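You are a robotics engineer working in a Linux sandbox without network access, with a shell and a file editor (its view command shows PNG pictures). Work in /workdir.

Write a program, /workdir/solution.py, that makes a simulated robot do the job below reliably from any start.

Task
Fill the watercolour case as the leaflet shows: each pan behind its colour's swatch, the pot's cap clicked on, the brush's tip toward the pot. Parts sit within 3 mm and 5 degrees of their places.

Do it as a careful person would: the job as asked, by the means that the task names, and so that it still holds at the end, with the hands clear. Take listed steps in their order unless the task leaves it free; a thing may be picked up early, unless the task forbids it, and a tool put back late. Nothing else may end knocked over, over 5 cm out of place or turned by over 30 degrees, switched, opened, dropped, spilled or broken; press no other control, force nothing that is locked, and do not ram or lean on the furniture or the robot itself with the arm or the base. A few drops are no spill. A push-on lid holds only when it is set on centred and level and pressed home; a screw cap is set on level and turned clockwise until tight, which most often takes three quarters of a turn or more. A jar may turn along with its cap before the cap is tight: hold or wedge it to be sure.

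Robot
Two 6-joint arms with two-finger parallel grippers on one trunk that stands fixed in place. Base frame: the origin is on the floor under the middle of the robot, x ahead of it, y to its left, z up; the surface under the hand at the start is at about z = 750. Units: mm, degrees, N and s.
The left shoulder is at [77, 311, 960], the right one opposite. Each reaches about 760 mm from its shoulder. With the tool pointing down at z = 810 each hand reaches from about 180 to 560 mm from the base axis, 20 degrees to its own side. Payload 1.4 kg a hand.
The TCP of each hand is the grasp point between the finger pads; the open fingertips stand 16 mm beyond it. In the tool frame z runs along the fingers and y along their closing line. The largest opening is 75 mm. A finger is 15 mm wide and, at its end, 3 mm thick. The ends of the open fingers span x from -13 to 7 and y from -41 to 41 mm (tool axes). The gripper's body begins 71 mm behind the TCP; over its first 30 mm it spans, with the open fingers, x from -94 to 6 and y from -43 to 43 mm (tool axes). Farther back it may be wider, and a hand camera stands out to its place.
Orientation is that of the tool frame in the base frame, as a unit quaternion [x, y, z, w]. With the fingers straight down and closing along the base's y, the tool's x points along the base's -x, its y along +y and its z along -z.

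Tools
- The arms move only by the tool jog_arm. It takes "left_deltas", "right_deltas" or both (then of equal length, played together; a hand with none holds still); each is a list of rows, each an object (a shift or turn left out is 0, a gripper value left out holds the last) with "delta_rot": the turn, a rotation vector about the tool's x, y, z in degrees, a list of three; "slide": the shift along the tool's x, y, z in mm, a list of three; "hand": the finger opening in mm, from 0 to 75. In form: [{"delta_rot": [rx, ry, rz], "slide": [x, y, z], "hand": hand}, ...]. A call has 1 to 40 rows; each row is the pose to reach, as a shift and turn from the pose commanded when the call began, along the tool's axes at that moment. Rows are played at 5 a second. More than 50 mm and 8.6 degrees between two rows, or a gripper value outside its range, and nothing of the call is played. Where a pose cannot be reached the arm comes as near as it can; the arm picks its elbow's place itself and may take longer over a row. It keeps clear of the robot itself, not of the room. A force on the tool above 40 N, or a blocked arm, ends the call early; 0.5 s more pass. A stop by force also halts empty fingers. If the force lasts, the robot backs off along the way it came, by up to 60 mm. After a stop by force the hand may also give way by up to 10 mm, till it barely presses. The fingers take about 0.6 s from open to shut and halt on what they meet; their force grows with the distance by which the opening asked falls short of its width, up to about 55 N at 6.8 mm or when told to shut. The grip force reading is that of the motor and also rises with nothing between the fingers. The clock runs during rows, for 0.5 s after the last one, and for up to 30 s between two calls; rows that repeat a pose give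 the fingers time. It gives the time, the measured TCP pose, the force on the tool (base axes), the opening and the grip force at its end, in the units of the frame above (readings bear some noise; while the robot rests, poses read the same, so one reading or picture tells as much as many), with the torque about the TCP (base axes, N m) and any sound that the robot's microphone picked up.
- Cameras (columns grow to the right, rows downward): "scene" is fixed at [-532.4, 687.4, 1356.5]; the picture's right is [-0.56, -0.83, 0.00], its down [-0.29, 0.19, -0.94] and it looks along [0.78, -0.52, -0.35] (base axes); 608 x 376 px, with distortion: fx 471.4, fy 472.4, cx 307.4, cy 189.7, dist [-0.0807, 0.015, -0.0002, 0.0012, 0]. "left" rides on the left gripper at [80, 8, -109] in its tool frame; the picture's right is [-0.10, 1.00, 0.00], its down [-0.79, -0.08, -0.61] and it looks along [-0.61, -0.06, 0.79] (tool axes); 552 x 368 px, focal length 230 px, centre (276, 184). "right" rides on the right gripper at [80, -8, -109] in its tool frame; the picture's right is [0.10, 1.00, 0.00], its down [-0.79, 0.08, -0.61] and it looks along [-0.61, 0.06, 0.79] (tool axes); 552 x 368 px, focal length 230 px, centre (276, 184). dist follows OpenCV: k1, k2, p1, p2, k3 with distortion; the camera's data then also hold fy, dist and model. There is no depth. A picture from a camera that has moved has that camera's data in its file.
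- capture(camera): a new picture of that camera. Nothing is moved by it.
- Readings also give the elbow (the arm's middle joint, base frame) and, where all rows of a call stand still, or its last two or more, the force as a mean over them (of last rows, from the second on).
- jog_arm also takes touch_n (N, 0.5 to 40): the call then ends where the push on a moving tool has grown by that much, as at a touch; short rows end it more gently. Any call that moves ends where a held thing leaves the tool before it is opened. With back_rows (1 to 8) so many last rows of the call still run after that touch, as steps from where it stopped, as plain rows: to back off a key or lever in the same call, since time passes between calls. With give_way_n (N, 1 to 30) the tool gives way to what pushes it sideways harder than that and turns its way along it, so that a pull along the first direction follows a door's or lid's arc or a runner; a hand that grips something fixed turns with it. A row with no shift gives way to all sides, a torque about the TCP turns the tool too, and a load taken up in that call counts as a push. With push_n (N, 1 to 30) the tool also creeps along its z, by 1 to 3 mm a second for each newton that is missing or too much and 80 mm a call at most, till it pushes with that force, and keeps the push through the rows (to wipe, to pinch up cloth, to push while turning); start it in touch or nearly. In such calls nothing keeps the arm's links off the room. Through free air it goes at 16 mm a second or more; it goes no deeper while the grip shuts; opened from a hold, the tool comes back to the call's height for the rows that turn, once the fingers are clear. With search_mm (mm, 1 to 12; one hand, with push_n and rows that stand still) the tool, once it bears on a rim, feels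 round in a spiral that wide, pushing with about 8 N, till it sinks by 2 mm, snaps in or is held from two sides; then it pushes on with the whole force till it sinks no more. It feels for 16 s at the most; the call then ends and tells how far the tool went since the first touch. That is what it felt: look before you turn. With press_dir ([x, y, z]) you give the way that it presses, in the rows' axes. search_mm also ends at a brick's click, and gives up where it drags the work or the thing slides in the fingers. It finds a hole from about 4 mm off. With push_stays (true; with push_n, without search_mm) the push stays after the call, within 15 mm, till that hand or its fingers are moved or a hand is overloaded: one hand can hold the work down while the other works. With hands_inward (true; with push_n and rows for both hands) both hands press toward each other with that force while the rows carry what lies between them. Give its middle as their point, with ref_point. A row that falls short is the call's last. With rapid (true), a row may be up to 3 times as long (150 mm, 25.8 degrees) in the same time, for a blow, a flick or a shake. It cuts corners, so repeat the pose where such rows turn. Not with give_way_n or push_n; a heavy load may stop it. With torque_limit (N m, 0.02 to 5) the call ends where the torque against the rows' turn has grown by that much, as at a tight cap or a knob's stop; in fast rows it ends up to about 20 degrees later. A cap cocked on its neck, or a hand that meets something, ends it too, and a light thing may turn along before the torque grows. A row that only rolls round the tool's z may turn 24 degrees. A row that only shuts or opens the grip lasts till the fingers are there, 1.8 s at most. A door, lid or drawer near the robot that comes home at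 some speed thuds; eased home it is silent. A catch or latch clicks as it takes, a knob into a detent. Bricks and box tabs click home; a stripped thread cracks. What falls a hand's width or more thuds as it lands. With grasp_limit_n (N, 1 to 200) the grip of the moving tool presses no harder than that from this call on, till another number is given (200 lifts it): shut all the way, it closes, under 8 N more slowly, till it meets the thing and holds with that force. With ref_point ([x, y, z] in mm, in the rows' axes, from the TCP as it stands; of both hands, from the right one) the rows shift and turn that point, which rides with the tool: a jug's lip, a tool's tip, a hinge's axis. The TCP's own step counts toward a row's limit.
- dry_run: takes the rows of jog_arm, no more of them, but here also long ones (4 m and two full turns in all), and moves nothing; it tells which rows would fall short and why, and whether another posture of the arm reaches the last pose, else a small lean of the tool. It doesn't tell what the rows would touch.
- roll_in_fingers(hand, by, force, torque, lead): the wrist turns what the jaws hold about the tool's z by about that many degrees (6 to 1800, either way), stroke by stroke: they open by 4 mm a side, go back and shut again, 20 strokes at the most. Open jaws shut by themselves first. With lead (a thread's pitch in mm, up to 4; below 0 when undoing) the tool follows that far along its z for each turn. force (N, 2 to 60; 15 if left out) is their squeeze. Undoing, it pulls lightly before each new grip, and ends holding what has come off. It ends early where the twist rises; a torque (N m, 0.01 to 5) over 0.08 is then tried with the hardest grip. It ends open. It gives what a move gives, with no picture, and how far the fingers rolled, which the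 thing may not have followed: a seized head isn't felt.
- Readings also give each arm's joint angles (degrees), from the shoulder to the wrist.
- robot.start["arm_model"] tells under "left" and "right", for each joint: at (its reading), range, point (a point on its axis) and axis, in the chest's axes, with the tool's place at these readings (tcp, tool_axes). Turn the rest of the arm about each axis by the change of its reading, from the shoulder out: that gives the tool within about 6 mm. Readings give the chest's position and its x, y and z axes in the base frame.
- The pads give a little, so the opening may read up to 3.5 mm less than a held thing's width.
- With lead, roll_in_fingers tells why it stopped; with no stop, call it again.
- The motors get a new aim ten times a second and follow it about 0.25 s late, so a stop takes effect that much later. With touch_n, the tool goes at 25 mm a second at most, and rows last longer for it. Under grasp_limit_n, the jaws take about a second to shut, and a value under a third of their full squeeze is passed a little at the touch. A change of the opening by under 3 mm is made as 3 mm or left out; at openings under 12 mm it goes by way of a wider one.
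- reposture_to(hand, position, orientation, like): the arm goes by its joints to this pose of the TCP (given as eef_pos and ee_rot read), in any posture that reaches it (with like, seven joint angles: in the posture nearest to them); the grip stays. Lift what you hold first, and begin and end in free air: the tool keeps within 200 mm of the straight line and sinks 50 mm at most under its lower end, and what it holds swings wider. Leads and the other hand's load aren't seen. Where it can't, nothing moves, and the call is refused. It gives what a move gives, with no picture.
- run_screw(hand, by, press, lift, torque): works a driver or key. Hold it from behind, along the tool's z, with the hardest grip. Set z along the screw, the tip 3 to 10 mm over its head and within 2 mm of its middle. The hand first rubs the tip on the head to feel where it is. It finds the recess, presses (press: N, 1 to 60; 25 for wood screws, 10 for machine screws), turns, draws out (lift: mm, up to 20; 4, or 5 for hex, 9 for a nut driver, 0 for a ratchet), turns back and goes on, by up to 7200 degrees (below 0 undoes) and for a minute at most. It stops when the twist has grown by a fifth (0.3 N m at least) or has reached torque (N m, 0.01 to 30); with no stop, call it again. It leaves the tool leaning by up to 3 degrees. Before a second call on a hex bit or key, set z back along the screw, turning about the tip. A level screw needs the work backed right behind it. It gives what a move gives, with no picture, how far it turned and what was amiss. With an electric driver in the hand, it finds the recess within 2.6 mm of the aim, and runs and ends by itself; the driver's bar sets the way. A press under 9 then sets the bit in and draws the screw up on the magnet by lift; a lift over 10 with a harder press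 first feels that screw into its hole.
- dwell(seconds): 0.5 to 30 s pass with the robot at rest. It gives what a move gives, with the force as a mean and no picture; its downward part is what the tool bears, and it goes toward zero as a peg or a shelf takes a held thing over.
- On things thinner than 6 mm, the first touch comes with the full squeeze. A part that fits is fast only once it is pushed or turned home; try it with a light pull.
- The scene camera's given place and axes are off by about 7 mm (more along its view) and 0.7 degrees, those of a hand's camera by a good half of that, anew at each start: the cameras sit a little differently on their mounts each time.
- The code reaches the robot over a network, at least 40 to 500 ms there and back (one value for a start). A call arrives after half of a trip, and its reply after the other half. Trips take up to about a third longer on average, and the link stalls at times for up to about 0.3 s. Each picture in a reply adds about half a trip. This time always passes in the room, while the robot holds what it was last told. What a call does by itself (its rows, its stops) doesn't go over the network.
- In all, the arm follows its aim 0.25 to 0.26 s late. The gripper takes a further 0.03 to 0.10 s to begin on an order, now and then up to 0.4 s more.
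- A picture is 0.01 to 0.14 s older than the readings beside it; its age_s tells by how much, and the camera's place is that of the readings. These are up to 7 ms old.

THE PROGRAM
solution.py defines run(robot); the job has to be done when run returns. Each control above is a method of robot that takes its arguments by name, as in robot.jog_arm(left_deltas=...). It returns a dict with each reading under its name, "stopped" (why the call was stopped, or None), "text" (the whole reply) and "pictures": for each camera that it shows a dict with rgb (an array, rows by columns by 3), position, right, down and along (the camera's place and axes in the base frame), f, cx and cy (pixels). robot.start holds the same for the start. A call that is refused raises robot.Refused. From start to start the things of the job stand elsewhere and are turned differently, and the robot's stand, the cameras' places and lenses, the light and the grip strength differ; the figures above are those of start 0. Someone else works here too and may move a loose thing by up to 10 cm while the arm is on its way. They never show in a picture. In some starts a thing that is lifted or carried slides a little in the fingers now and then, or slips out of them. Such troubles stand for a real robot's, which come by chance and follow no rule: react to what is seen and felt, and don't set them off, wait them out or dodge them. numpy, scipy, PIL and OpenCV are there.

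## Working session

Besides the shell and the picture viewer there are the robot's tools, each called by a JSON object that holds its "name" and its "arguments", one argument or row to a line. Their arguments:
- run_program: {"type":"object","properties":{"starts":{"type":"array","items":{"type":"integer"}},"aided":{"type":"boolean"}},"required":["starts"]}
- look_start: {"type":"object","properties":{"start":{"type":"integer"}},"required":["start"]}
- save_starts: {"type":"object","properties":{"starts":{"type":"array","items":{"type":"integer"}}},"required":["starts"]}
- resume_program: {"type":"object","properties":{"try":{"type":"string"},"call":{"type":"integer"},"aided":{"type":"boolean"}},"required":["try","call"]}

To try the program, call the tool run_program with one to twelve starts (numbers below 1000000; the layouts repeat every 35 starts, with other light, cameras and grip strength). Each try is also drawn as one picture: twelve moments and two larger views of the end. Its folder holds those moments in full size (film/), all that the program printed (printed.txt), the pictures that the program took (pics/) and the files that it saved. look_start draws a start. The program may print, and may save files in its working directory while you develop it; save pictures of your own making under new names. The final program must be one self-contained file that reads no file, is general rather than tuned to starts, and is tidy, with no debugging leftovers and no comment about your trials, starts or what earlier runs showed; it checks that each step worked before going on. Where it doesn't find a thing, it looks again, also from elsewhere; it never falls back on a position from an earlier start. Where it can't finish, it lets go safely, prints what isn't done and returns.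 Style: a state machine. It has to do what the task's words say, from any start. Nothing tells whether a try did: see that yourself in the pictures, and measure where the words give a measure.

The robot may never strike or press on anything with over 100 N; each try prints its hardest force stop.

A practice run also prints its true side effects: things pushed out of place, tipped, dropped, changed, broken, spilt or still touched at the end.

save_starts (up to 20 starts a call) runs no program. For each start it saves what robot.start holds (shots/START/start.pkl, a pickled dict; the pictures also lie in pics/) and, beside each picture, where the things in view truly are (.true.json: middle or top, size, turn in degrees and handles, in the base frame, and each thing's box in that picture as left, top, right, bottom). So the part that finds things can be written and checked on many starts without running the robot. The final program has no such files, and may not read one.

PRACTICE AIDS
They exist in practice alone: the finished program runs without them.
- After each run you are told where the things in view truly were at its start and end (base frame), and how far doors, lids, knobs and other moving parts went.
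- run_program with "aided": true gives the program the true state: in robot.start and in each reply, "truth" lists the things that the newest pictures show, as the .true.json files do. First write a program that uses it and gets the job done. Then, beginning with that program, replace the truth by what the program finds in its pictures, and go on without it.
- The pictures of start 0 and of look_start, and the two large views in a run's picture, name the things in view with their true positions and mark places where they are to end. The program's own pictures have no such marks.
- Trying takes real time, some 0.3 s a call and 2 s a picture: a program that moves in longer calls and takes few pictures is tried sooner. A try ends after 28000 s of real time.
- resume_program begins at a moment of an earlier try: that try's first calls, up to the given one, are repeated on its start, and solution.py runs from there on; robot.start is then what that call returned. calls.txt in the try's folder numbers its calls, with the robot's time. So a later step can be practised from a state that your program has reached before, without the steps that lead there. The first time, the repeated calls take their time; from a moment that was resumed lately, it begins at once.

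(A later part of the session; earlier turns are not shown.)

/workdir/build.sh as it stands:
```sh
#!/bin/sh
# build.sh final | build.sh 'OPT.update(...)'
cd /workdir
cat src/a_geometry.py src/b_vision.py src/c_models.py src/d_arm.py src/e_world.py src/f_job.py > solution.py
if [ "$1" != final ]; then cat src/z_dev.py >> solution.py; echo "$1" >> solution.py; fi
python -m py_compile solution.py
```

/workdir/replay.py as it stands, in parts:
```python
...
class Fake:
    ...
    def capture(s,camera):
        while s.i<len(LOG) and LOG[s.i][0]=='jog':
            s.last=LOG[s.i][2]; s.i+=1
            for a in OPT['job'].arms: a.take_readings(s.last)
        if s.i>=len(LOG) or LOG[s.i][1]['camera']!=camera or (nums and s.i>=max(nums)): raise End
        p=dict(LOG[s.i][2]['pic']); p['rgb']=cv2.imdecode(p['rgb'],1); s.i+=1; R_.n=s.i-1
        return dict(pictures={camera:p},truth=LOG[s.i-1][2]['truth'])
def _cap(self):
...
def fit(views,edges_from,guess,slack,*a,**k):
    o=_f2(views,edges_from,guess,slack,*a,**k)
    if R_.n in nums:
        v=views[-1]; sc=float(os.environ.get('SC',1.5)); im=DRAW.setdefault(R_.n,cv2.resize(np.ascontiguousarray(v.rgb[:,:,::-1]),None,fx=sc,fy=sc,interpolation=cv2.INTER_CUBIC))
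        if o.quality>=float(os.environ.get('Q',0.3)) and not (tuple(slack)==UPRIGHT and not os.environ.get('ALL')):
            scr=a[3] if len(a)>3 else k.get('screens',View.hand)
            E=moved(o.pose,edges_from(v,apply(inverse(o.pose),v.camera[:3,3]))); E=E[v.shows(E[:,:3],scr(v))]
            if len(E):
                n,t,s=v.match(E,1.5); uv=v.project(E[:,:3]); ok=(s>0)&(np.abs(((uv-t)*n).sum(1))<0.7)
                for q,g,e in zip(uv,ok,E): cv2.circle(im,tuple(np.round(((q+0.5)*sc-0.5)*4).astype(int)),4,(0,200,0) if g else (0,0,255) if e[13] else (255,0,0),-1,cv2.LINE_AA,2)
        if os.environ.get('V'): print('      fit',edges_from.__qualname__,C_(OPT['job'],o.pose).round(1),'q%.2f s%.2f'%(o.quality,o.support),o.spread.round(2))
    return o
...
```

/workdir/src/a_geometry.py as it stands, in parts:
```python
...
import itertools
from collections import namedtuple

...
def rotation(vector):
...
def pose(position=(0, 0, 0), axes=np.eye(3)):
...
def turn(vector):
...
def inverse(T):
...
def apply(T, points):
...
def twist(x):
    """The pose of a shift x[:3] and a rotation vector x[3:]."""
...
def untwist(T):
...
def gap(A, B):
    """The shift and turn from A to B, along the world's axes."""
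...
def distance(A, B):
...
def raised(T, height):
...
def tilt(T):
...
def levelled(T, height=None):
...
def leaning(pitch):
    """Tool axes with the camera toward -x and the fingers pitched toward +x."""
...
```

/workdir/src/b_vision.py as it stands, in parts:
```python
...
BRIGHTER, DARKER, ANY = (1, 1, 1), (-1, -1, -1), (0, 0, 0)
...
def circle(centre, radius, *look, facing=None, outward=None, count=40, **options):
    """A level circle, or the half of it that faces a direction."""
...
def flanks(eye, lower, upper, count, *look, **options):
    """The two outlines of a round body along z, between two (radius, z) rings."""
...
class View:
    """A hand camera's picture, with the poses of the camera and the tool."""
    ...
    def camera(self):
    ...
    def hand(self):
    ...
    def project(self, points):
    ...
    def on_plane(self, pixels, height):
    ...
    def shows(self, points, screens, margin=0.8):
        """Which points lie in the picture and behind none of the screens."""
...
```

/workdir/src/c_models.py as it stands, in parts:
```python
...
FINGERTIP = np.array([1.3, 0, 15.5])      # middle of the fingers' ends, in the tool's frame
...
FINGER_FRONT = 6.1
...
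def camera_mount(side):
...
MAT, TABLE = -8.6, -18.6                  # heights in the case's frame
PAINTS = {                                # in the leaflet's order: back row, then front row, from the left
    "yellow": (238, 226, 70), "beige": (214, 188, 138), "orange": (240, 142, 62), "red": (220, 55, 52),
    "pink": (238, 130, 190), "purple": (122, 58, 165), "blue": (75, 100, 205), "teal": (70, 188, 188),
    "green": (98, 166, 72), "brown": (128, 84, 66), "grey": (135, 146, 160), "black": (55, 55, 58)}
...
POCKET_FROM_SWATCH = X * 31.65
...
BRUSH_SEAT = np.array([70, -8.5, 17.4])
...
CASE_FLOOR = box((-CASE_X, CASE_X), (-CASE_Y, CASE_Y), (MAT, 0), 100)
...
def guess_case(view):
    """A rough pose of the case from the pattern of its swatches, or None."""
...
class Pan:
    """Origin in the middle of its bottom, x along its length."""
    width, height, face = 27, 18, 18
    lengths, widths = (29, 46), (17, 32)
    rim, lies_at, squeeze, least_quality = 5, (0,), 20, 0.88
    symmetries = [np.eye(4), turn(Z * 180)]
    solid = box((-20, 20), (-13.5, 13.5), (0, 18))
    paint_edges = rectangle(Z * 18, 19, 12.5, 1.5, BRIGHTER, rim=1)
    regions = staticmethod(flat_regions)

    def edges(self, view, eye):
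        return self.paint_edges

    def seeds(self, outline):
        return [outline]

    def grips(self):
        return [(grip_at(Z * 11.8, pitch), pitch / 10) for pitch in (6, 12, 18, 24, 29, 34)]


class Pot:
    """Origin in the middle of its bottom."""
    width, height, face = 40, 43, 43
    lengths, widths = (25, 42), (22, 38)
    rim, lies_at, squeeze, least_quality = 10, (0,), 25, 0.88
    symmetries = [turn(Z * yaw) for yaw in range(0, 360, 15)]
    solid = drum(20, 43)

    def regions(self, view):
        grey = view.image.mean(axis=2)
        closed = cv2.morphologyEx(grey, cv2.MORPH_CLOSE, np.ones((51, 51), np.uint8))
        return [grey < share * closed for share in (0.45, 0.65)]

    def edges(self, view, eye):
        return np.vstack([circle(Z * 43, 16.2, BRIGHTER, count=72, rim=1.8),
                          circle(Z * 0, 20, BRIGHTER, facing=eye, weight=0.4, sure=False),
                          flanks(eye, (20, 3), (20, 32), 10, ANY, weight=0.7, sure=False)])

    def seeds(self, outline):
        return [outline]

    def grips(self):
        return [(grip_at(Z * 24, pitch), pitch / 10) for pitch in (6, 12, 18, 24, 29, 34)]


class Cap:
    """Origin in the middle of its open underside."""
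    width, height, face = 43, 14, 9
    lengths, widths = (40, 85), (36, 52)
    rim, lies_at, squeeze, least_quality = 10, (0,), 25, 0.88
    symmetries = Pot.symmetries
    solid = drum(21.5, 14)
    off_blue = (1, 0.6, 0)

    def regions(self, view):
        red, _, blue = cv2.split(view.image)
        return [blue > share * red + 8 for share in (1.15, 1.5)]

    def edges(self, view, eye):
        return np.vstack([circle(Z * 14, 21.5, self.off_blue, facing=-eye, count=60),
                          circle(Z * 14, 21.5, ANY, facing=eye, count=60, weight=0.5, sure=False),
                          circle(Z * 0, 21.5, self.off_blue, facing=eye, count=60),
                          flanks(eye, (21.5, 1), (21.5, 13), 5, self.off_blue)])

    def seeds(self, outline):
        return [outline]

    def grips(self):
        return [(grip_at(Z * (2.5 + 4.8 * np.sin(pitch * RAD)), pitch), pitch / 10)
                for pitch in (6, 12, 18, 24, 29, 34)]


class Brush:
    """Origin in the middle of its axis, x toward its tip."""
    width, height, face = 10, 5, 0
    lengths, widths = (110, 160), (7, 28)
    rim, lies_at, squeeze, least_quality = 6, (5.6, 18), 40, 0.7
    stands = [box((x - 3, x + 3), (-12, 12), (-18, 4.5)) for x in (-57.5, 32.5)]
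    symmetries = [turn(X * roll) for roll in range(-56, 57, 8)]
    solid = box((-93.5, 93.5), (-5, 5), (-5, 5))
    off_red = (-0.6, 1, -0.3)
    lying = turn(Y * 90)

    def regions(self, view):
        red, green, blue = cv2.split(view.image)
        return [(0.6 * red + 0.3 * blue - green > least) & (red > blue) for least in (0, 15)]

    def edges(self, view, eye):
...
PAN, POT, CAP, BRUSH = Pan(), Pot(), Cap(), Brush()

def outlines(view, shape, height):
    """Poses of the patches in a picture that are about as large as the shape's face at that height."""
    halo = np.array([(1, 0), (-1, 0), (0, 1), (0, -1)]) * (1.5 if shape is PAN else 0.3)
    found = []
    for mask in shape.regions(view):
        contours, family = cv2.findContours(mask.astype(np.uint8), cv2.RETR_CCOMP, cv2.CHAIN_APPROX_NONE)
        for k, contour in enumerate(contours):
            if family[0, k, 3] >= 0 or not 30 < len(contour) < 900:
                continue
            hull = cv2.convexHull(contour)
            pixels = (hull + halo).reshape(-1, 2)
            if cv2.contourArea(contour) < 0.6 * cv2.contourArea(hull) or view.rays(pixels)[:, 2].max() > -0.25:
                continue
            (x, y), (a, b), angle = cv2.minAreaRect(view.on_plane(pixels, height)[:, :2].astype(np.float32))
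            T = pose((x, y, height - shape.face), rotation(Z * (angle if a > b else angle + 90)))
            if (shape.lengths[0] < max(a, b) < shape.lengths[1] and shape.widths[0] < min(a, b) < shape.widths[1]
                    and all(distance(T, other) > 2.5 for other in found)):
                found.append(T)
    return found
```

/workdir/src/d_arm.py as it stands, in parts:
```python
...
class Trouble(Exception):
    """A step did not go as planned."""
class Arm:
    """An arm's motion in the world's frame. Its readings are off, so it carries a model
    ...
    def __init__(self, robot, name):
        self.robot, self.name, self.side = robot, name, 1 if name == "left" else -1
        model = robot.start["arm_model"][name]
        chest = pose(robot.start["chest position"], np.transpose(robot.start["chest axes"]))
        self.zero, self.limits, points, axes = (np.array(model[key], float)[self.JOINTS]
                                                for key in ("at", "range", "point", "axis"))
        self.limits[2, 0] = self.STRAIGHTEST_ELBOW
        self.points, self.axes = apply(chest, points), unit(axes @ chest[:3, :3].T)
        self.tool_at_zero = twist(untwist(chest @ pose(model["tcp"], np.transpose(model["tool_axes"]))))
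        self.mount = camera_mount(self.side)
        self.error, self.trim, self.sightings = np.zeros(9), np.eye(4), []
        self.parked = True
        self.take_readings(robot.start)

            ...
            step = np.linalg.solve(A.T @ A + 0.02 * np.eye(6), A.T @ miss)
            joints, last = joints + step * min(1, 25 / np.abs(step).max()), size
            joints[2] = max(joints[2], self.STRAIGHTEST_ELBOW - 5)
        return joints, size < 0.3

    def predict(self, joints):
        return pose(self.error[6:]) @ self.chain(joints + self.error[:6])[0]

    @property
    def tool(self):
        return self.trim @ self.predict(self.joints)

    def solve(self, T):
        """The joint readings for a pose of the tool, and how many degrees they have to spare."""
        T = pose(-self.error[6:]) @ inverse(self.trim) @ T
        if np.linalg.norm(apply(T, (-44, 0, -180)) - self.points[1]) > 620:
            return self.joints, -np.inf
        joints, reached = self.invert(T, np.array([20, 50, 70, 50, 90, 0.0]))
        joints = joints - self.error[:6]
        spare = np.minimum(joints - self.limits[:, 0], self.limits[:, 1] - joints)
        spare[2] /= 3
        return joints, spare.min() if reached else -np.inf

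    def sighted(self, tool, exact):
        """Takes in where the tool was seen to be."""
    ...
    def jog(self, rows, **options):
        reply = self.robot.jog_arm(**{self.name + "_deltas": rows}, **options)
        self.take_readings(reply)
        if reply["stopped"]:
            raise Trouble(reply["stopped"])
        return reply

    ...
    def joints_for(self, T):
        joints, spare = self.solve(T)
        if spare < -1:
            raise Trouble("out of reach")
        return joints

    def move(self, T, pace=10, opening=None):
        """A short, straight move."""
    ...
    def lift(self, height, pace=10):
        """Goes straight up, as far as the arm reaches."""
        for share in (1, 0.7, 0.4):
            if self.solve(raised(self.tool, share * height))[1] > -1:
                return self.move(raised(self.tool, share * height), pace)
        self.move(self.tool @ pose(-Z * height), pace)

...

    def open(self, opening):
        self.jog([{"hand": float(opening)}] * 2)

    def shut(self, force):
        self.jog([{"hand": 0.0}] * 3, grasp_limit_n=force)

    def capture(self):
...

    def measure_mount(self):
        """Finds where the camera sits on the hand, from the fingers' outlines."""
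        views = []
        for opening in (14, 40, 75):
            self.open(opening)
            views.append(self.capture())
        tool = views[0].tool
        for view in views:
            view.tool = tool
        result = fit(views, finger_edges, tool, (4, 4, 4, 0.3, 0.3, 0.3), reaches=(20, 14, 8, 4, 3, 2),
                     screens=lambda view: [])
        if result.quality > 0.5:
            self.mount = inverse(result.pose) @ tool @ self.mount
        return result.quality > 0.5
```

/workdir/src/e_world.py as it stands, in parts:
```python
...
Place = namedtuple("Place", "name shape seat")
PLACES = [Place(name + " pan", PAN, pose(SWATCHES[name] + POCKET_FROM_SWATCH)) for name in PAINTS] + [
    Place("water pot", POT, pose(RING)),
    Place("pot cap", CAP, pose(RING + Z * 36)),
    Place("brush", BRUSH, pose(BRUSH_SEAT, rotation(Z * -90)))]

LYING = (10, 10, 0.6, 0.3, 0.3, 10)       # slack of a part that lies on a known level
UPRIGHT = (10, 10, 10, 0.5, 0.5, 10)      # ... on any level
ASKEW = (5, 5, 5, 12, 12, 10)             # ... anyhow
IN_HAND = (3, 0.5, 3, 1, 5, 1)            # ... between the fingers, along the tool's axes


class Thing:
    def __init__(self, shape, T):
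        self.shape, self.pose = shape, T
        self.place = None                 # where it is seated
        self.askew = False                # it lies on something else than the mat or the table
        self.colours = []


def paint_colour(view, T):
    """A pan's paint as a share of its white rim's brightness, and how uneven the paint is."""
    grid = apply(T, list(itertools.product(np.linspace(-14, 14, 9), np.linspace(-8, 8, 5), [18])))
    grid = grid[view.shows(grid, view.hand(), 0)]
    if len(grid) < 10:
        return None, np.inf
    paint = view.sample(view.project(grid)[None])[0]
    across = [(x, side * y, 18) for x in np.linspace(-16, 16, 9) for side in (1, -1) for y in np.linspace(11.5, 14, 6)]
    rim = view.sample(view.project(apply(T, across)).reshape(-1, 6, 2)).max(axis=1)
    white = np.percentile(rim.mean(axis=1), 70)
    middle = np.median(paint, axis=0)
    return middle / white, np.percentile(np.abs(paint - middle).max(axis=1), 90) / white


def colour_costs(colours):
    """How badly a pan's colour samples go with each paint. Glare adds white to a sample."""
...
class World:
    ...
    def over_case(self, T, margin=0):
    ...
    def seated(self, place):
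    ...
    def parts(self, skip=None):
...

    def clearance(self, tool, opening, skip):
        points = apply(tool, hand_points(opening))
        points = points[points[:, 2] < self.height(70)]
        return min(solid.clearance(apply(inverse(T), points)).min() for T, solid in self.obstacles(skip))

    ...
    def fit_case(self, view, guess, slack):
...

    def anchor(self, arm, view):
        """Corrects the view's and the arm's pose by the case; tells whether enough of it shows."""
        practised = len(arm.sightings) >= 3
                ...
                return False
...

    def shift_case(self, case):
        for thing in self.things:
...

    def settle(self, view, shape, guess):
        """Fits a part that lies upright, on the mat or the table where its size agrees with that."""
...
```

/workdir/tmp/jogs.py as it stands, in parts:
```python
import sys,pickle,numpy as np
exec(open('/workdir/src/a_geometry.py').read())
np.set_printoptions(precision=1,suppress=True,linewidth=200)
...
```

View /workdir/tmp/b.png

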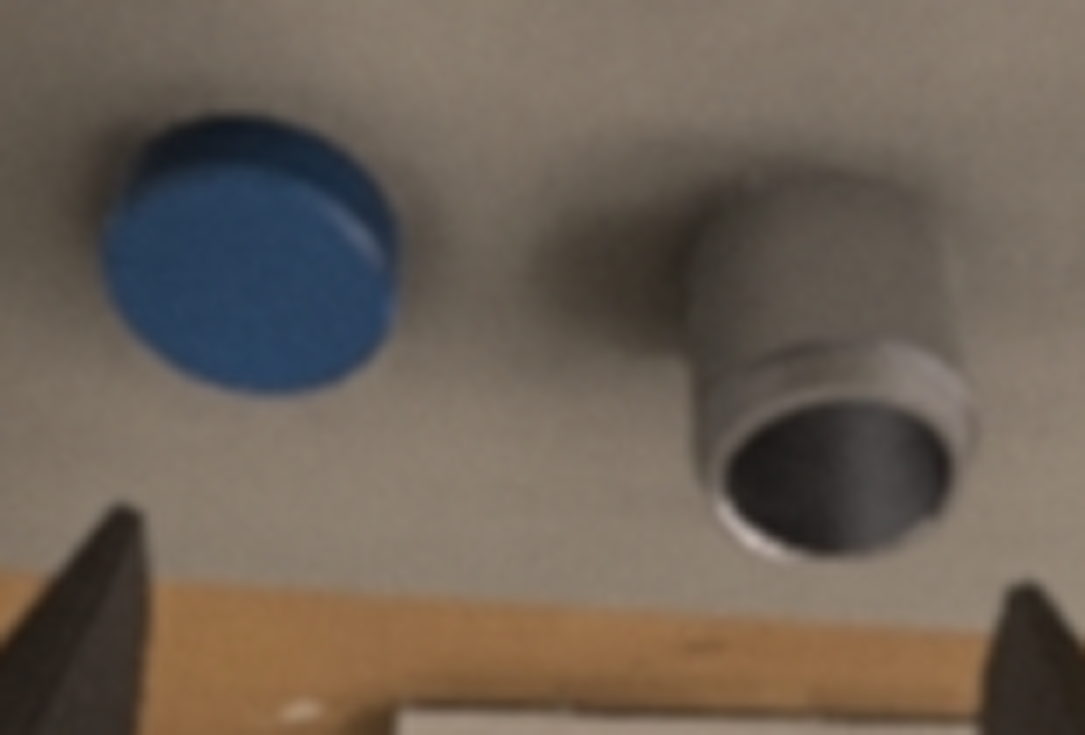

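```bash
cd /workdir && python - <<'E'
p='src/c_models.py'; s=open(p).read()
s=s.replace("    symmetries = [np.eye(4), turn(Z * 180)]\n","    symmetries, spin = [np.eye(4), turn(Z * 180)], np.zeros(3)\n")
s=s.replace("    symmetries = [turn(Z * yaw) for yaw in range(0, 360, 15)]\n","    symmetries, spin = [turn(Z * yaw) for yaw in range(0, 360, 15)], Z\n")
s=s.replace("    symmetries = Pot.symmetries\n","    symmetries, spin = Pot.symmetries, Z\n")
s=s.replace("    symmetries = [turn(X * roll) for roll in range(-56, 57, 8)]\n","    symmetries, spin = [turn(X * roll) for roll in range(-56, 57, 8)], X\n")
s=s.replace("circle(Z * 43, 16.2, BRIGHTER, count=72, rim=1.8)","circle(Z * 43, 15.6, BRIGHTER, count=72, rim=1.8)")
s=s.replace("circle(Z * 14, 21.5, self.off_blue, facing=-eye","circle(Z * 13.5, 21, self.off_blue, facing=-eye").replace("circle(Z * 14, 21.5, ANY","circle(Z * 13.5, 21, ANY").replace("circle(Z * 0, 21.5, self.off_blue","circle(Z * 1, 21, self.off_blue").replace("flanks(eye, (21.5, 1), (21.5, 13)","flanks(eye, (21.2, 1), (21.2, 13)")
s=s.replace("rim, lies_at, squeeze, least_quality = 6, (5.6, 18), 40, 0.7","rim, lies_at, squeeze, least_quality = 9, (5.6, 18), 40, 0.7")
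s=s.replace('''def outlines(view, shape, height):''','''def alike(shape, T, other):
    """Of the poses in which a part looks as it does at T, the one that is turned least from another."""
    T = max((T @ S for S in shape.symmetries), key=lambda T: np.trace(T[:3, :3].T @ other[:3, :3]))
    return T @ turn(untwist(inverse(T) @ other)[3:] * shape.spin)


def locate(views, shape, guess, slack, **options):
    result = fit(views, shape.edges, guess, slack, **options)
    return result._replace(pose=alike(shape, result.pose, guess))


def outlines(view, shape, height):''')
open(p,'w').write(s)

p='src/d_arm.py'; s=open(p).read()
s=s.replace("T = pose(-self.error[6:]) @ inverse(self.trim) @ T\n","T = pose(-self.error[6:]) @ T\n")
s=s.replace('''        joints, spare = self.solve(T)
        if spare < -1:''','''        joints, spare = self.solve(inverse(self.trim) @ T)
        if spare < -1:''')
s=s.replace('''            if self.solve(raised(self.tool, share * height))[1] > -1:''','''            if self.solve(inverse(self.trim) @ raised(self.tool, share * height))[1] > -1:''')
s=s.replace('''        reply = self.robot.jog_arm(**{self.name + "_deltas": rows}, **options)
''','''        try:
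            reply = self.robot.jog_arm(**{self.name + "_deltas": rows}, **options)
        except self.robot.Refused as refusal:
            raise Trouble(refusal) from None
''')
s=s.replace('''        if reply["stopped"]:
            raise Trouble(reply["stopped"])''','''        if reply["stopped"] and "touch_n" not in options:
            raise Trouble(reply["stopped"])''')
s=s.replace('''    def open(self, opening):''','''    def touch_down(self, depth):
        """Goes down until the hand or its load meets something."""
        steps = np.linspace(0, depth, 21)[1:, None] * -self.tool[2, :3]
        self.jog([{"slide": step.tolist()} for step in steps], touch_n=8)

    def push_down(self, force):
        """Presses straight down; tells whether something clicked."""
        reply = self.jog([{"slide": [0, 0, 0]}] * 15, push_n=force, press_dir=(-self.tool[2, :3]).tolist())
        return "click" in reply["text"].lower()

    def open(self, opening):''')
s=s.replace('''    def solve(self, T):''','''    @property
    def practised(self):
        return len(self.sightings) >= 3

    def solve(self, T):''')
open(p,'w').write(s)

p='src/e_world.py'; s=open(p).read()
a=s.index("    def anchor(self, arm, view):"); b=s.index("    def shift_case")
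s=s[:a]+'''    def track_case(self, view):
        """Fits the case near where it is expected."""
        results = []
        for depth, roll in ((0, 0), (3, 0), (-3, 0), (0, 1), (0, -1)):
            nudge = view.camera @ twist((0, 0, depth, 0, 0, roll)) @ inverse(view.camera)
            results.append(self.fit_case(view, nudge @ self.case, (2.5, 2.5, 2.5, 0.6, 0.6, 0.6)))
            if not 0 < results[-1].quality < 0.8:
                break
        return max(results, key=lambda result: result.quality)

    def seek_case(self, view):
        """Fits the case wherever its colours show, be they swatches or seated pans."""
        guess = guess_case(view)
        if guess is None or tilt(guess) > 15:
            return None
        return max((self.fit_case(view, guess @ pose(shift), (30, 30, 30, 5, 5, 5))
                    for shift in (np.zeros(3), -POCKET_FROM_SWATCH - PAN.height * Z)), key=lambda result: result.quality)

    def anchor(self, arm, view):
        """Corrects the view's and the arm's pose by the case; tells whether enough of it shows."""
        result = self.track_case(view) if arm.practised else None
        if result is None or result.quality < 0.66:
            result = self.seek_case(view)
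            if result is None or result.quality < 0.66 or result.support < 0.2:
                return False
            if self.case is None:
                self.case = levelled(result.pose)
            elif arm.practised and (np.abs(gap(self.case, result.pose))[[0, 1, 5]] > (8, 8, 2.5)).any():
                self.shift_case(levelled(result.pose, self.height(0)))
        elif result.support < 0.1:
            return False
        view.tool = self.case @ inverse(result.pose) @ view.tool
        arm.sighted(view.tool, exact=result.support > 0.3)
        return True

'''+s[b:]
a=s.index("    def settle(self")
s=s[:a]+'''    def settle(self, view, shape, guess, search=0):
        """Fits a loose part: on the mat or the table if its size agrees with that, else anyhow."""
        free = locate([view], shape, guess, UPRIGHT, search=search)
        if free.quality < 0.3:
            return free
        if not self.over_case(free.pose, 5):
            heights = np.array([self.height(level + lift) for level in (MAT, TABLE) for lift in shape.lies_at])
            height = heights[np.abs(heights - free.pose[2, 3]).argmin()]
            face = view.project(apply(free.pose, Z * shape.face))[None]
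            guess = levelled(pose(view.on_plane(face, height + shape.face)[0], free.pose[:3, :3]), height)
            level = locate([view], shape, guess, LYING, reaches=(3, 2, 1.5))
            if level.quality > max(0.7, free.quality - 0.15):
                return level
        return locate([view], shape, free.pose, ASKEW)

    def notice(self, view, shapes=(PAN, POT, CAP, BRUSH), anywhere=False):
        """Takes in the loose parts that a picture shows: upright ones beside the case, or all."""
        for shape in shapes:
            level = MAT + shape.lies_at[-1]
            seeds = [seed for height in (level, level + 20)[:1 + anywhere]
                     for outline in outlines(view, shape, self.height(height + shape.face))
                     if distance(outline, view.camera) < 380 and (anywhere or not self.over_case(outline))
                     for seed in shape.seeds(outline)]
            results = [self.settle(view, shape, seed) for seed in seeds]
            taken = []
            for result in sorted(results, key=lambda result: -result.support):
                lying = tilt(result.pose) < 2 and result.pose[2, 3] < self.height(level + 3)
                if (result.quality > shape.least_quality and result.support > 0.6 and (lying or anywhere)
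                        and all(distance(result.pose, T) > 18 for T in taken)):
                    taken.append(result.pose)
                    self.record(view, shape, result.pose)

    def record(self, view, shape, T):
        colour = paint_colour(view, T) if shape is PAN else None
        if shape is PAN and colour is None:
            return
        thing = next((t for t in self.things if t.shape is shape and distance(t.pose, T) < 18), None)
        if thing is None:
            thing = Thing(shape, T)
            self.things.append(thing)
        if not thing.place:
            thing.pose = alike(shape, T, thing.pose)
            thing.colours.append(colour)
        if shape is BRUSH and T[2, 3] > self.height(MAT + 12) and not self.over_case(T) and not self.stands:
            self.stands = [(T, solid) for solid in BRUSH.stands]

    def thing_for(self, place):
        """The loose part that belongs in a place, if it is known."""
        loose = [thing for thing in self.things if thing.shape is place.shape and not thing.place]
        if place.shape is not PAN or not loose:
            return max(loose, key=lambda thing: len(thing.colours), default=None)
        empty = [k for k in range(len(PAINTS)) if not self.seated(PLACES[k])]
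        costs = np.transpose([colour_costs(thing.colours)[empty] for thing in loose])
        _, choices = linear_sum_assignment(np.c_[costs, np.full((len(empty),) * 2, 2.5)])
        choice = choices[[PLACES[k].name for k in empty].index(place.name)]
        return loose[choice] if choice < len(loose) else None
'''
s=s.replace("        self.askew = False                # it lies on something else than the mat or the table\n","")
s=s.replace('''        return None, np.inf
''','''        return None
''').replace('''    return middle / white, np.percentile(np.abs(paint - middle).max(axis=1), 90) / white''','''    even = np.percentile(np.abs(paint - middle).max(axis=1), 90) < 0.15 * white
    return middle / white if even else None''').replace('''white rim's brightness, and how uneven the paint is."""''','''white rim's brightness; None if no even paint shows."""''')
s=s.replace("    Place(\"brush\", BRUSH, pose(BRUSH_SEAT, rotation(Z * -90)))]\n","    Place(\"brush\", BRUSH, pose(BRUSH_SEAT, rotation(Z * -90)))]\nPOT_PLACE, CAP_PLACE = PLACES[-3:-1]\n")
open(p,'w').write(s)
E
cat > src/f_job.py <<'E'


# ---------------------------------------------------------------- the job

class State(enum.Enum):
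    SURVEY = enum.auto()      # calibrate the arms, find the case and the parts
    CHOOSE = enum.auto()      # take up the leaflet's next step
    SEARCH = enum.auto()      # look for a part whose place is not known
    PLAN = enum.auto()        # choose arm, grip and destination
    PICK = enum.auto()
    PUT = enum.auto()
    CHECK = enum.auto()       # see where the part has come to lie
    PRESS = enum.auto()       # click the cap on
    REVIEW = enum.auto()      # see that all parts still sit in their places
    RECOVER = enum.auto()
    FINISH = enum.auto()
    DONE = enum.auto()


Plan = namedtuple("Plan", "cost arm grip pick_stance opening put_stance spare")

HOVER = 27                    # height of a carried part above the case's floor
BACK_OFF = pose(-Z * 45)
MOST_TRIES, MOST_TROUBLES, MOST_REVIEWS = 9, 30, 3


class Job:
    def __init__(self, robot):
        self.arms = [Arm(robot, "left"), Arm(robot, "right")]
        self.arm = self.arms[0]
        self.world = World()
        self.place = self.thing = self.way = None
        self.last_seen = {}
        self.tries, self.troubles, self.reviews = Counter(), 0, 0

    def run(self):
        state = State.SURVEY
        while state is not State.DONE:
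            state = self.step(state)
        missing = [place.name for place in PLACES if not self.world.seated(place)]
        print("Not done: " + ", ".join(missing) if missing else "The case is filled.")

    def step(self, state):
        try:
            return getattr(self, state.name.lower())()
        except Trouble as trouble:
            print(f"{state.name.lower()}: {trouble}")
            self.troubles += 1
            if state is State.FINISH:
                return State.DONE
            return State.RECOVER if self.troubles < MOST_TROUBLES else State.FINISH

    # ---- looking and moving

    def look(self):
        view = self.arm.capture()
        view.anchored = self.world.anchor(self.arm, view)
        return view

    def travel(self, T, opening=None):
        held = self.world.held
        self.arm.travel(T, self.world.headroom, 25 if held else 45, None if held else opening)

    def park(self):
        arm = self.arm
        if not arm.parked:
            self.travel(pose(arm.points[0] * (X + Y) + (230, arm.side * 90, 950)) @ leaning(0))
            arm.parked = True

    def use(self, arm):
        if arm is not self.arm:
            self.park()
            self.arm = arm

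    def nearest_arm(self, point):
        return min(self.arms, key=lambda arm: np.linalg.norm(arm.points[1] - point))

    def aim(self, point, away, bearing):
        """Points the hand at a spot, from that far and about that way. Tells whether it could."""
        for swing, pitch in sorted(itertools.product((0, -20, 20, -40, 40), (10, 18, 26, 34, 42)),
                                   key=lambda option: abs(option[0]) + option[1]):
            T = pose(point) @ turn(Z * (bearing + swing)) @ leaning(pitch) @ pose(-Z * away)
            if self.arm.solve(T)[1] > 3:
                self.travel(T, 75)
                return True
        return False

    def find_case(self):
        """Looks about until the case shows. Tells whether it did."""
        arm = self.arm
        spots = [(x, arm.side * y, 760) for x, y in ((500, 20), (480, 180), (400, 0), (580, 120), (460, -120))]
        for spot in ([] if self.world.case is None else [self.world.case[:3, 3]]) + spots:
            if self.aim(spot, 160, -arm.side * 15):
                if not arm.measured:
                    arm.measure_mount()
                if arm.measured and self.look().anchored:
                    return True
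        return False

    # ---- finding things

    def survey(self):
        for arm in self.arms:
            self.use(arm)
            if not self.find_case():
                print("the case is not to be seen")
                return State.FINISH
            for x, y, away, bearing in ((-30, 60, 110, -45), (-20, 90, 100, 10), (-45, 240, 150, -35),
                                        (-40, 270, 130, 35), (70, 250, 120, 0)):
                if self.aim(apply(self.world.case, (x, arm.side * y, 0)), away, arm.side * bearing):
                    view = self.look()
                    if view.anchored or arm.practised:
                        self.world.notice(view)
        return State.CHOOSE

    def choose(self):
        world = self.world
        for place in PLACES:
            ready = place is not CAP_PLACE or world.seated(POT_PLACE)
            if ready and not world.seated(place) and self.tries[place.name] < MOST_TRIES:
                self.place, self.thing = place, world.thing_for(place)
                self.tries[place.name] += 1
                return State.PLAN if self.thing else State.SEARCH
        return State.REVIEW

    def lose(self, T):
        """Forgets the part, which is to be sought around a pose."""
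        self.last_seen[self.place.name] = T[:3, 3] * (X + Y) + Z * self.world.height(0)
        self.world.things.remove(self.thing)

    def search(self):
        world, name = self.world, self.place.name
        spots = [apply(world.case, (x, y, 0)) for y in (300, 150, 0, -150, -300) for x in (-110, 60)]
        if name in self.last_seen:
            last = self.last_seen[name]
            spots = [last, last] + sorted(spots, key=lambda spot: np.linalg.norm(spot - last))
        for count, spot in enumerate(spots, self.tries[name]):
            self.use(self.nearest_arm(spot))
            if self.aim(spot, 125, self.arm.side * (25 if count % 2 else -25)):
                view = self.look()
                world.notice(view)
                if not world.thing_for(self.place):
                    world.notice(view, [self.place.shape], anywhere=True)
                if world.thing_for(self.place):
                    return State.CHOOSE
        self.tries[name] += 2
        return State.CHOOSE

    # ---- planning

    def destination(self, spare=None):
        """The part's pose in its place, or on a spare spot of the table."""
        world = self.world
        if spare is not None:
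            return pose(spare + Z * self.place.shape.lies_at[0], world.case[:3, :3] @ self.place.seat[:3, :3])
        if self.place is CAP_PLACE:
            return raised(levelled(world.seated(POT_PLACE).pose, world.height(0)), self.place.seat[2, 3])
        return world.case @ self.place.seat

    def stance(self, arm, T, grip, opening):
        """The cost and the turn of the part at pose T with which an arm best has that grip on it."""
        options = []
        for stance in self.thing.shape.symmetries:
            tool = T @ stance @ grip
            spare = arm.solve(tool)[1]
            if spare > 2:
                spare = min(spare, arm.solve(raised(tool, max(15, self.world.height(HOVER) - T[2, 3])))[1],
                            arm.solve(tool @ BACK_OFF)[1])
            if spare > 2:
                room = self.world.clearance(tool, opening, self.thing)
                if room > -1.5:
                    lean = 180 - tilt(tool)
                    options.append((max(0, 9 - spare) / 4 + max(0, 3 - room) / 2 + lean / 60, stance))
        return min(options, key=lambda option: option[0], default=None)

    def best_plan(self, spare=None):
        thing, plans = self.thing, []
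        for arm, (grip, cost) in itertools.product(self.arms, thing.shape.grips()):
            put = self.stance(arm, self.destination(spare), grip, thing.shape.width)
            for play in (14, 8, 3) if put else ():
                pick = self.stance(arm, thing.pose, grip, thing.shape.width + play)
                if pick:
                    total = cost + pick[0] + put[0] + (14 - play) / 8
                    plans.append(Plan(total, arm, grip, pick[1], thing.shape.width + play, put[1], spare))
        return min(plans, key=lambda plan: plan.cost, default=None)

    def plan(self):
        self.way = self.best_plan() or self.best_plan(self.world.spare_spot(self.thing))
        if self.way is None:
            print(f"no way to take the {self.place.name}")
            self.lose(self.thing.pose)
            self.tries[self.place.name] += 2
            return State.CHOOSE
        return State.PICK

    # ---- picking

    def grasp_pose(self):
        return self.thing.pose @ self.way.pick_stance @ self.way.grip

    def relocate(self, view):
        """Measures the part where it was last seen. Tells whether it is still there."""
        result = self.world.settle(view, self.thing.shape, self.thing.pose, search=12)
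        if result.quality < 0.6 or result.support < 0.3:
            self.lose(self.thing.pose)
            return False
        self.thing.pose = result.pose
        return True

    def pick(self):
        thing, plan, world = self.thing, self.way, self.world
        self.use(plan.arm)
        arm = self.arm
        self.travel(self.grasp_pose() @ BACK_OFF, max(plan.opening, 50))
        view = self.look()
        world.notice(view)
        if (not self.relocate(view) or world.thing_for(self.place) is not thing
                or world.clearance(self.grasp_pose(), plan.opening, thing) < -3):
            return State.CHOOSE
        arm.move(self.grasp_pose() @ pose(-Z * 16), 20, plan.opening)
        for gain in (1, 0.7, 0.7, 0):
            if not self.relocate(self.look()):
                raise Trouble("the part has gone")
            miss = untwist(inverse(arm.tool) @ self.grasp_pose())
            if not gain or (np.abs(miss) < (2, 1.5, 1.5, 2, 3, 2)).all():
                break
            arm.move(arm.tool @ twist(gain * miss))
        arm.shut(thing.shape.squeeze)
        if not self.grips(thing):
            raise Trouble("the fingers did not close on the part")
        world.held, world.hold = thing, inverse(arm.tool) @ thing.pose @ plan.pick_stance
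        world.hold[1, 3] = 0
        self.measure_hold(self.look())
        arm.lift(max(15, world.height(HOVER) - thing.pose[2, 3]))
        return State.PUT

    def grips(self, thing):
        return abs(self.arm.opening - thing.shape.width + 1) < 4

    def measure_hold(self, view):
        """Measures how the part sits in the fingers, in which it may slide and swing."""
        world, shape, results = self.world, self.thing.shape, []
        screens = View.hand if shape is BRUSH else lambda view: []
        for swing, slack, search in [(0, IN_HAND, 0)] + [(swing, SLIPPED, 25) for swing in (0, 10, -10, 20, -20)]:
            guess = view.tool @ turn(Y * swing) @ world.hold
            results.append(locate([view], shape, guess, slack, search=search, pivot=view.tool, screens=screens))
            if results[-1].quality > 0.8:
                break
        best = max(results, key=lambda result: result.quality)
        if best.quality < 0.5:
            raise Trouble("the part does not show between the fingers")
        world.hold = inverse(view.tool) @ best.pose

    # ---- putting

    def miss(self, goal):
        """How the held part is seen to be off a pose."""
        view = self.look()
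        if not view.anchored and self.way.spare is None:
            raise Trouble("the case is not where it was")
        self.measure_hold(view)
        return untwist(inverse(goal) @ self.arm.tool @ self.world.hold)

    def steer(self, goal, tolerance, rounds):
        """Moves the held part to a pose by sight. Tells whether it got there."""
        target = goal
        for _ in range(rounds):
            self.arm.move(target @ inverse(self.world.hold), 8)
            miss = self.miss(goal)
            if (np.abs(miss) < tolerance).all():
                return True
            target = goal @ twist(miss * np.where(np.abs(miss) < np.divide(tolerance, 2), 1, 0.3))
        return False

    def put(self):
        world, arm, shape, spare = self.world, self.arm, self.thing.shape, self.way.spare
        goal, case = self.destination(spare) @ self.way.put_stance, world.case
        above = raised(goal, max(shape.rim + 10, world.height(HOVER) - goal[2, 3]))
        self.travel(above @ inverse(world.hold))
        self.miss(above)
        if world.case is not case:
            return State.RECOVER
        for _ in range(4):
            if spare is None:
                self.steer(raised(goal, shape.rim + 3), (0.7, 0.7, 2.4, 2, 2, 1.2), 5)
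            if self.steer(raised(goal, 0.8), (2.5, 2.5, 2, 4, 4, 3), 2):
                break
        else:
            raise Trouble("the part does not go in")
        self.thing.pose = arm.tool @ world.hold @ inverse(self.way.put_stance)
        self.let_go()
        return State.CHECK

    def let_go(self):
        arm, shape = self.arm, self.thing.shape
        self.world.held = None
        arm.open(arm.opening + (3.2 if shape is PAN else 7))
        arm.lift(18, 6)
        arm.move(arm.tool @ pose(-Z * 20), 20, max(50, shape.width + 20))

    def sits(self, thing, place, views):
        """Measures a part. Tells whether it sits in its place."""
        seat = self.world.case @ place.seat
        result = locate(views, thing.shape, thing.pose, ASKEW, search=8, screens=self.world.screens(thing))
        if result.quality < 0.6:
            return False
        thing.pose = result.pose
        miss = untwist(inverse(seat) @ alike(thing.shape, thing.pose, seat))
        return (np.abs(miss) < (2, 2, 2.2, 3.5, 3.5, 3.5)).all()

    def check(self):
        thing, views = self.thing, [self.look()]
        if self.way.spare is not None:
            self.relocate(views[0])
            return State.CHOOSE
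        if self.place is CAP_PLACE:
            return State.PRESS
        for bearing in (-35, 15, None):
            if views and self.sits(thing, self.place, views):
                thing.place = self.place
                break
            if bearing and self.aim(thing.pose[:3, 3], 70, self.arm.side * bearing):
                views = [view for view in views + [self.look()] if view.anchored]
        return State.CHOOSE

    def press(self):
        arm, cap = self.arm, self.thing
        if not self.relocate(self.look()):
            return State.CHOOSE
        top = apply(cap.pose, Z * CAP.height)
        tool = pose(top, arm.tool[:3, :3]) @ pose((-FINGER_FRONT, 0, -FINGERTIP[2]))
        arm.move(raised(tool, 15), 15, 0)
        self.look()
        arm.move(raised(tool, 3))
        self.look()
        clicked = any(arm.push_down(force) for force in (12, 20, 30))
        self.look()
        arm.lift(20)
        arm.move(arm.tool @ pose(-Z * 20), 20, 60)
        if self.sits(cap, self.place, [self.look()]) or clicked:
            cap.place = self.place
        return State.CHOOSE

    # ---- ending

    def review(self):
        return State.FINISH

    def recover(self):
        arm, world = self.arm, self.world
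        if world.held and not self.grips(world.held):
            self.lose(arm.tool @ world.hold)
            world.held = None
        if not world.held and arm.gripping:
            arm.open(min(75, arm.opening + 4))
        arm.lift(30)
        if not all(arm.measured for arm in self.arms):
            return State.SURVEY
        if not world.held:
            return State.CHOOSE
        self.tries[self.place.name] += 1
        self.find_case()
        grip = inverse(world.hold)
        for spare in (None, world.spare_spot(self.thing))[self.tries[self.place.name] % 3 == 0:]:
            put = self.stance(arm, self.destination(spare), grip, self.thing.shape.width)
            if put and self.tries[self.place.name] <= MOST_TRIES + 3:
                self.way = self.way._replace(grip=grip, put_stance=put[1], spare=spare)
                return State.PUT
        self.set_down()
        return State.CHOOSE

    def set_down(self):
        """Lowers the held part on to the free spot that it came from, and lets go."""
        self.travel(raised(self.thing.pose, 30) @ self.way.pick_stance @ inverse(self.world.hold))
        self.arm.touch_down(34)
        self.let_go()

    def finish(self):
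        if self.world.held:
            self.set_down()
        self.park()
        return State.DONE


def run(robot):
    Job(robot).run()
E
python - <<'E'
p='/workdir/src/a_geometry.py'; s=open(p).read()
s=s.replace("from collections import namedtuple","from collections import Counter, namedtuple"); open(p,'w').write(s)
p='/workdir/src/d_arm.py'; s=open(p).read()
s=s.replace("        self.parked = True\n","        self.parked, self.measured, self.gripping = True, False, False\n")
s=s.replace('''        if result.quality > 0.5:
            self.mount = inverse(result.pose) @ tool @ self.mount
        return result.quality > 0.5''','''        if result.quality > 0.5:
            self.mount, self.measured = inverse(result.pose) @ tool @ self.mount, True''')
s=s.replace('''    def open(self, opening):
''','''    def open(self, opening):
        self.gripping = False
''').replace('''    def shut(self, force):
''','''    def shut(self, force):
        self.gripping = True
''')
open(p,'w').write(s)
p='/workdir/src/e_world.py'; s=open(p).read()
s=s.replace("IN_HAND = (3, 0.5, 3, 1, 5, 1)            # ... between the fingers, along the tool's axes\n","IN_HAND = (2, 0.5, 2, 1, 2, 1)            # ... between the fingers, along the tool's axes\nSLIPPED = (8, 0.7, 8, 1.5, 10, 1.5)\n")
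s=s.replace('''    def clearance(self, tool''','''    def screens(self, thing):
        """What may hide a part from a camera."""
        return lambda view: view.hand() + self.parts(thing)

    def spare_spot(self, thing):
        """A free spot of the table before the case, where both arms reach."""
        front = apply(self.case, CASE_FLOOR.corners)[:, 0].min()
        spots = [np.array([min(front - 80, 400) - back, y, self.height(TABLE)]) for back in (0, 40) for y in (0, 60, -60)]
        return max(spots, key=lambda spot: min([60] + [solid.clearance(apply(inverse(T), spot[None]))[0]
                                                       for T, solid in self.parts(thing)]))

    def clearance(self, tool''')
open(p,'w').write(s)
E
cat > src/z_dev.py <<'E'


# ======================= development only =======================
import pickle, sys, time, traceback
np.set_printoptions(precision=2, suppress=True, linewidth=220)
_print = print; LOGF = []
def print(*a, **k):
    import io; b = io.StringIO(); _print(*a, file=b); LOGF.append(b.getvalue())
    if OPT.get('replay'): _print(*a)
class Rec:
    def __init__(s, r): s.r, s.start, s.log, s.n, s.clock = r, r.start, [], 0, 0; s.Refused = r.Refused
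    def jog_arm(s, **k):
        o = s.r.jog_arm(**k); s.n += 1; s.clock = o.get('clock')
        s.log.append(('jog', k, {a: b for a, b in o.items() if a != 'pictures'}))
        ex = [l for l in o['text'].split('\n') if l and not l.startswith(('left_', 'right_', 'clock', 'chest', 'left joints', 'right joints'))]
        if ex or o['stopped']: print(' ! #%d t=%s' % (s.n, o['clock']), ex)
        return o
    def capture(s, **k):
        o = s.r.capture(**k); s.n += 1; p = dict(o['pictures'][k['camera']]); p['rgb'] = cv2.imencode('.png', p['rgb'])[1]
        s.log.append(('cap', k, dict(pic=p, truth=o.get('truth'))))
        return o
R_ = None; FITS = []; OPT = {}
def C_(j, T): return untwist(inverse(j.world.case) @ T) if j.world.case is not None else untwist(T)
def wrap(cls, name, after):
    f = getattr(cls, name)
    def g(self, *a, **k):
        o = f(self, *a, **k); after(self, o, *a, **k); return o
    setattr(cls, name, g)
_fit = fit
def fit(views, edges_from, guess, *a, **k):
    o = _fit(views, edges_from, guess, *a, **k); FITS.append((R_.n, edges_from, o)); return o
_step = Job.step
def step(self, state):
    t = time.process_time()
    if state.name not in ('CHOOSE', 'PLAN'): print('==', state.name, self.place and self.place.name, '#%d' % R_.n, 't', R_.clock)
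    o = _step(self, state)
    if state.name == 'SURVEY':
        for a in self.arms: print(a.name, 'err', a.error, 'n', len(a.sightings), 'mount', untwist(inverse(camera_mount(a.side)) @ a.mount))
        for p in PLACES:
            th = self.world.thing_for(p); print('  ', p.name, th and '%s n%d c%.2f' % (C_(self, th.pose)[[0, 1, 2, 5]].round(1), len(th.colours), th.shape is PAN and colour_costs(th.colours)[PLACES.index(p)]))
        print('   things', len(self.world.things))
        if OPT.get('survey'): return State.DONE
    if state.name == 'PLAN' and self.way:
        w = self.way; print('== PLAN', self.place.name, w.arm.name, 'cost %.1f' % w.cost, 'pitch %.0f' % (180 - tilt(w.grip)), w.grip[:3, 3], 'open', w.opening, 'spare', w.spare, untwist(w.pick_stance)[3:], untwist(w.put_stance)[3:], 'cpu %.1f' % (time.process_time() - t))
    return o
Job.step = step
_anchor = World.anchor
def anchor(self, arm, view):
    t = view.tool; n = len(FITS); c = self.case; o = _anchor(self, arm, view); f = max((f[2] for f in FITS[n:]), key=lambda f: f.quality, default=None)
    view.n = R_.n; view.note = '#%d case %s' % (R_.n, ('%s q%.2f s%.2f' % (gap(t, view.tool).round(1), f.quality, f.support) if o else 'none' + (' q%.2f s%.2f' % (f.quality, f.support) if f else '')))
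    if c is not None and c is not self.case: print(' ! case shifted', gap(c, self.case))
    if OPT.get('state') in ('survey', 'search', 'recover', 'review', 'press'): print('  ', view.note)
    OPT['view'] = view; return o
World.anchor = anchor
_s2 = Job.step
def step2(self, state): OPT['state'] = state.name.lower(); return _s2(self, state)
Job.step = step2
wrap(Arm, 'measure_mount', lambda s, o: print('   mount q%.2f' % FITS[-1][2].quality))
_settle = World.settle
def settle(self, *a, **k):
    n = len(FITS); o = _settle(self, *a, **k); OPT['free'] = FITS[n][2]; return o
World.settle = settle
wrap(Job, 'relocate', lambda s, o, v: print('  ', v.note, 'reloc', o, C_(s, s.thing.pose)[[0, 1, 2, 5]].round(1), 'tilt %.0f q%.2f' % (tilt(s.thing.pose), FITS[-1][2].quality), 'freez %.1f' % C_(s, OPT['free'].pose)[2], 'miss', untwist(inverse(s.arm.tool) @ s.grasp_pose()).round(1)))
wrap(Job, 'measure_hold', lambda s, o, v: print('  ', v.note, 'hold', untwist(inverse(s.way.grip @ s.world.hold)).round(1), 'q%.2f' % FITS[-1][2].quality, 'w', s.arm.opening, 'at', untwist(inverse(s.destination(s.way.spare) @ s.way.put_stance) @ v.tool @ s.world.hold).round(1)))
wrap(Job, 'sits', lambda s, o, th, p, vs: print('  ', vs[-1].note, 'sits', p.name, o, untwist(inverse(s.world.case @ p.seat) @ alike(th.shape, th.pose, s.world.case @ p.seat)).round(1), 'q%.2f' % FITS[-1][2].quality, len(vs)))
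def run(robot):
    global R_
    R_ = Rec(robot); job = None
    try:
        job = OPT['job'] = Job(R_)
        for p in PLACES:
            if OPT.get('only') and not any(k in p.name for k in OPT['only']): job.tries[p.name] = 99
        job.run()
    except Exception: print(traceback.format_exc()); _print(traceback.format_exc()[-600:])
    finally:
        print('calls', R_.n, 'pics', sum(l[0] == 'cap' for l in R_.log), 'cpu %.0f' % time.process_time(), 'troubles', job.troubles)
        if not OPT.get('replay'):
            pickle.dump((robot.start, R_.log), open('rec.pkl', 'wb')); open('log.txt', 'w').write(''.join(LOGF)); _print(LOGF[-2][:150] + LOGF[-1], end='')
E
./build.sh 'OPT.update(only=["pot","brush"])' && OMP_NUM_THREADS=1 OPT='dict(survey=1)' timeout 200 python replay.py 007_start4 | cut -c1-170
```

```text
== SURVEY None #0 t 0
   mount q0.87
   #9 case [-2.3 -8.6 -1.8  3.5 -0.9 -0. ] q0.98 s0.75
   #11 case [-0.1  0.6  0.6 -0.4 -0.5  0.1] q0.93 s0.76
   #13 case [ 0.1 -1.8  1.2 -0.3  0.  -0.1] q0.95 s0.82
   #15 case [ 1.4 -0.2  0.8 -0.7 -0.2  0.1] q0.84 s0.46
   #17 case [-0.4 -2.2  0.3 -0.5 -0.4  0.2] q0.80 s0.18
   #19 case [-1.   0.4  1.6 -0.1 -0.4  0.3] q0.81 s0.20
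   mount q0.88
   #29 case [-4.  -6.7  2.7 -0.3 -1.8  0.1] q0.93 s0.77
   #31 case [ 0.8  0.  -0.1 -0.2 -0.1 -0.1] q0.90 s0.71
   #33 case [ 1.1  1.5 -0.3  0.  -0.2  0.1] q0.95 s0.74
   #35 case [ 1.6  0.4  0.6  0.2 -0.2 -0.1] q0.83 s0.55
   #37 case [ 0.9  0.5  1.2  0.1 -0.1 -0. ] q0.87 s0.13
   #39 case [ 0.4 -0.3  0.7  0.  -0.1 -0.2] q0.94 s0.14
left err [ -0.22  -0.26  -0.12   1.21   2.82  -1.11  -4.06 -20.27  -3.31] n 4 mount [-3.68  1.79  0.21 -0.08  0.1  -0.23]
right err [  1.3   -0.58  -0.    -0.66   1.73   0.51  -1.8  -13.73  -3.45] n 4 mount [-0.29 -1.97  5.24 -0.04 -0.17 -0.04]
   yellow pan [ -15.  -195.2   -8.3   86.9] n2 c2.27
   beige pan [-80.6 260.9  -8.8   1.1] n3 c0.34
   orange pan [ -80.5 -328.7   -8.8    2.8] n1 c1.45
   red pan [ -0.  328.9  -8.6   7.2] n4 c0.57
   pink pan [-80.5 194.6  -8.7 170.1] n3 c0.67
   purple pan [  -0.8 -262.1   -8.5    8. ] n4 c0.50
   blue pan [ -0.2 261.7  -8.6 176.1] n4 c0.69
   teal pan [  -0.7 -329.1   -8.7  177.9] n3 c0.52
   green pan [ -67.6 -179.2   -8.6  166.2] n3 c0.69
   brown pan [ -0.1 194.8  -9.    6. ] n4 c0.50
   grey pan [ -80.6 -262.1   -8.4  172. ] n1 c0.92
   black pan [-80.6 327.5  -9.1 171.2] n1 c0.45
   water pot [  90.  -214.6   -8.7    3.4] n3 c0.00
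   pot cap [  89.5 -300.2   -8.9  129.2] n4 c0.00
   brush [101.4 257.4   9.5 -90.5] n1 c0.00
   things 15
Not done: yellow pan, beige pan, orange pan, red pan, pink pan, purple pan, blue pan, teal pan, green pan, brown pan, grey pan, black pan, water pot, pot cap, brush
calls 39 pics 18 cpu 4 troubles 0
```

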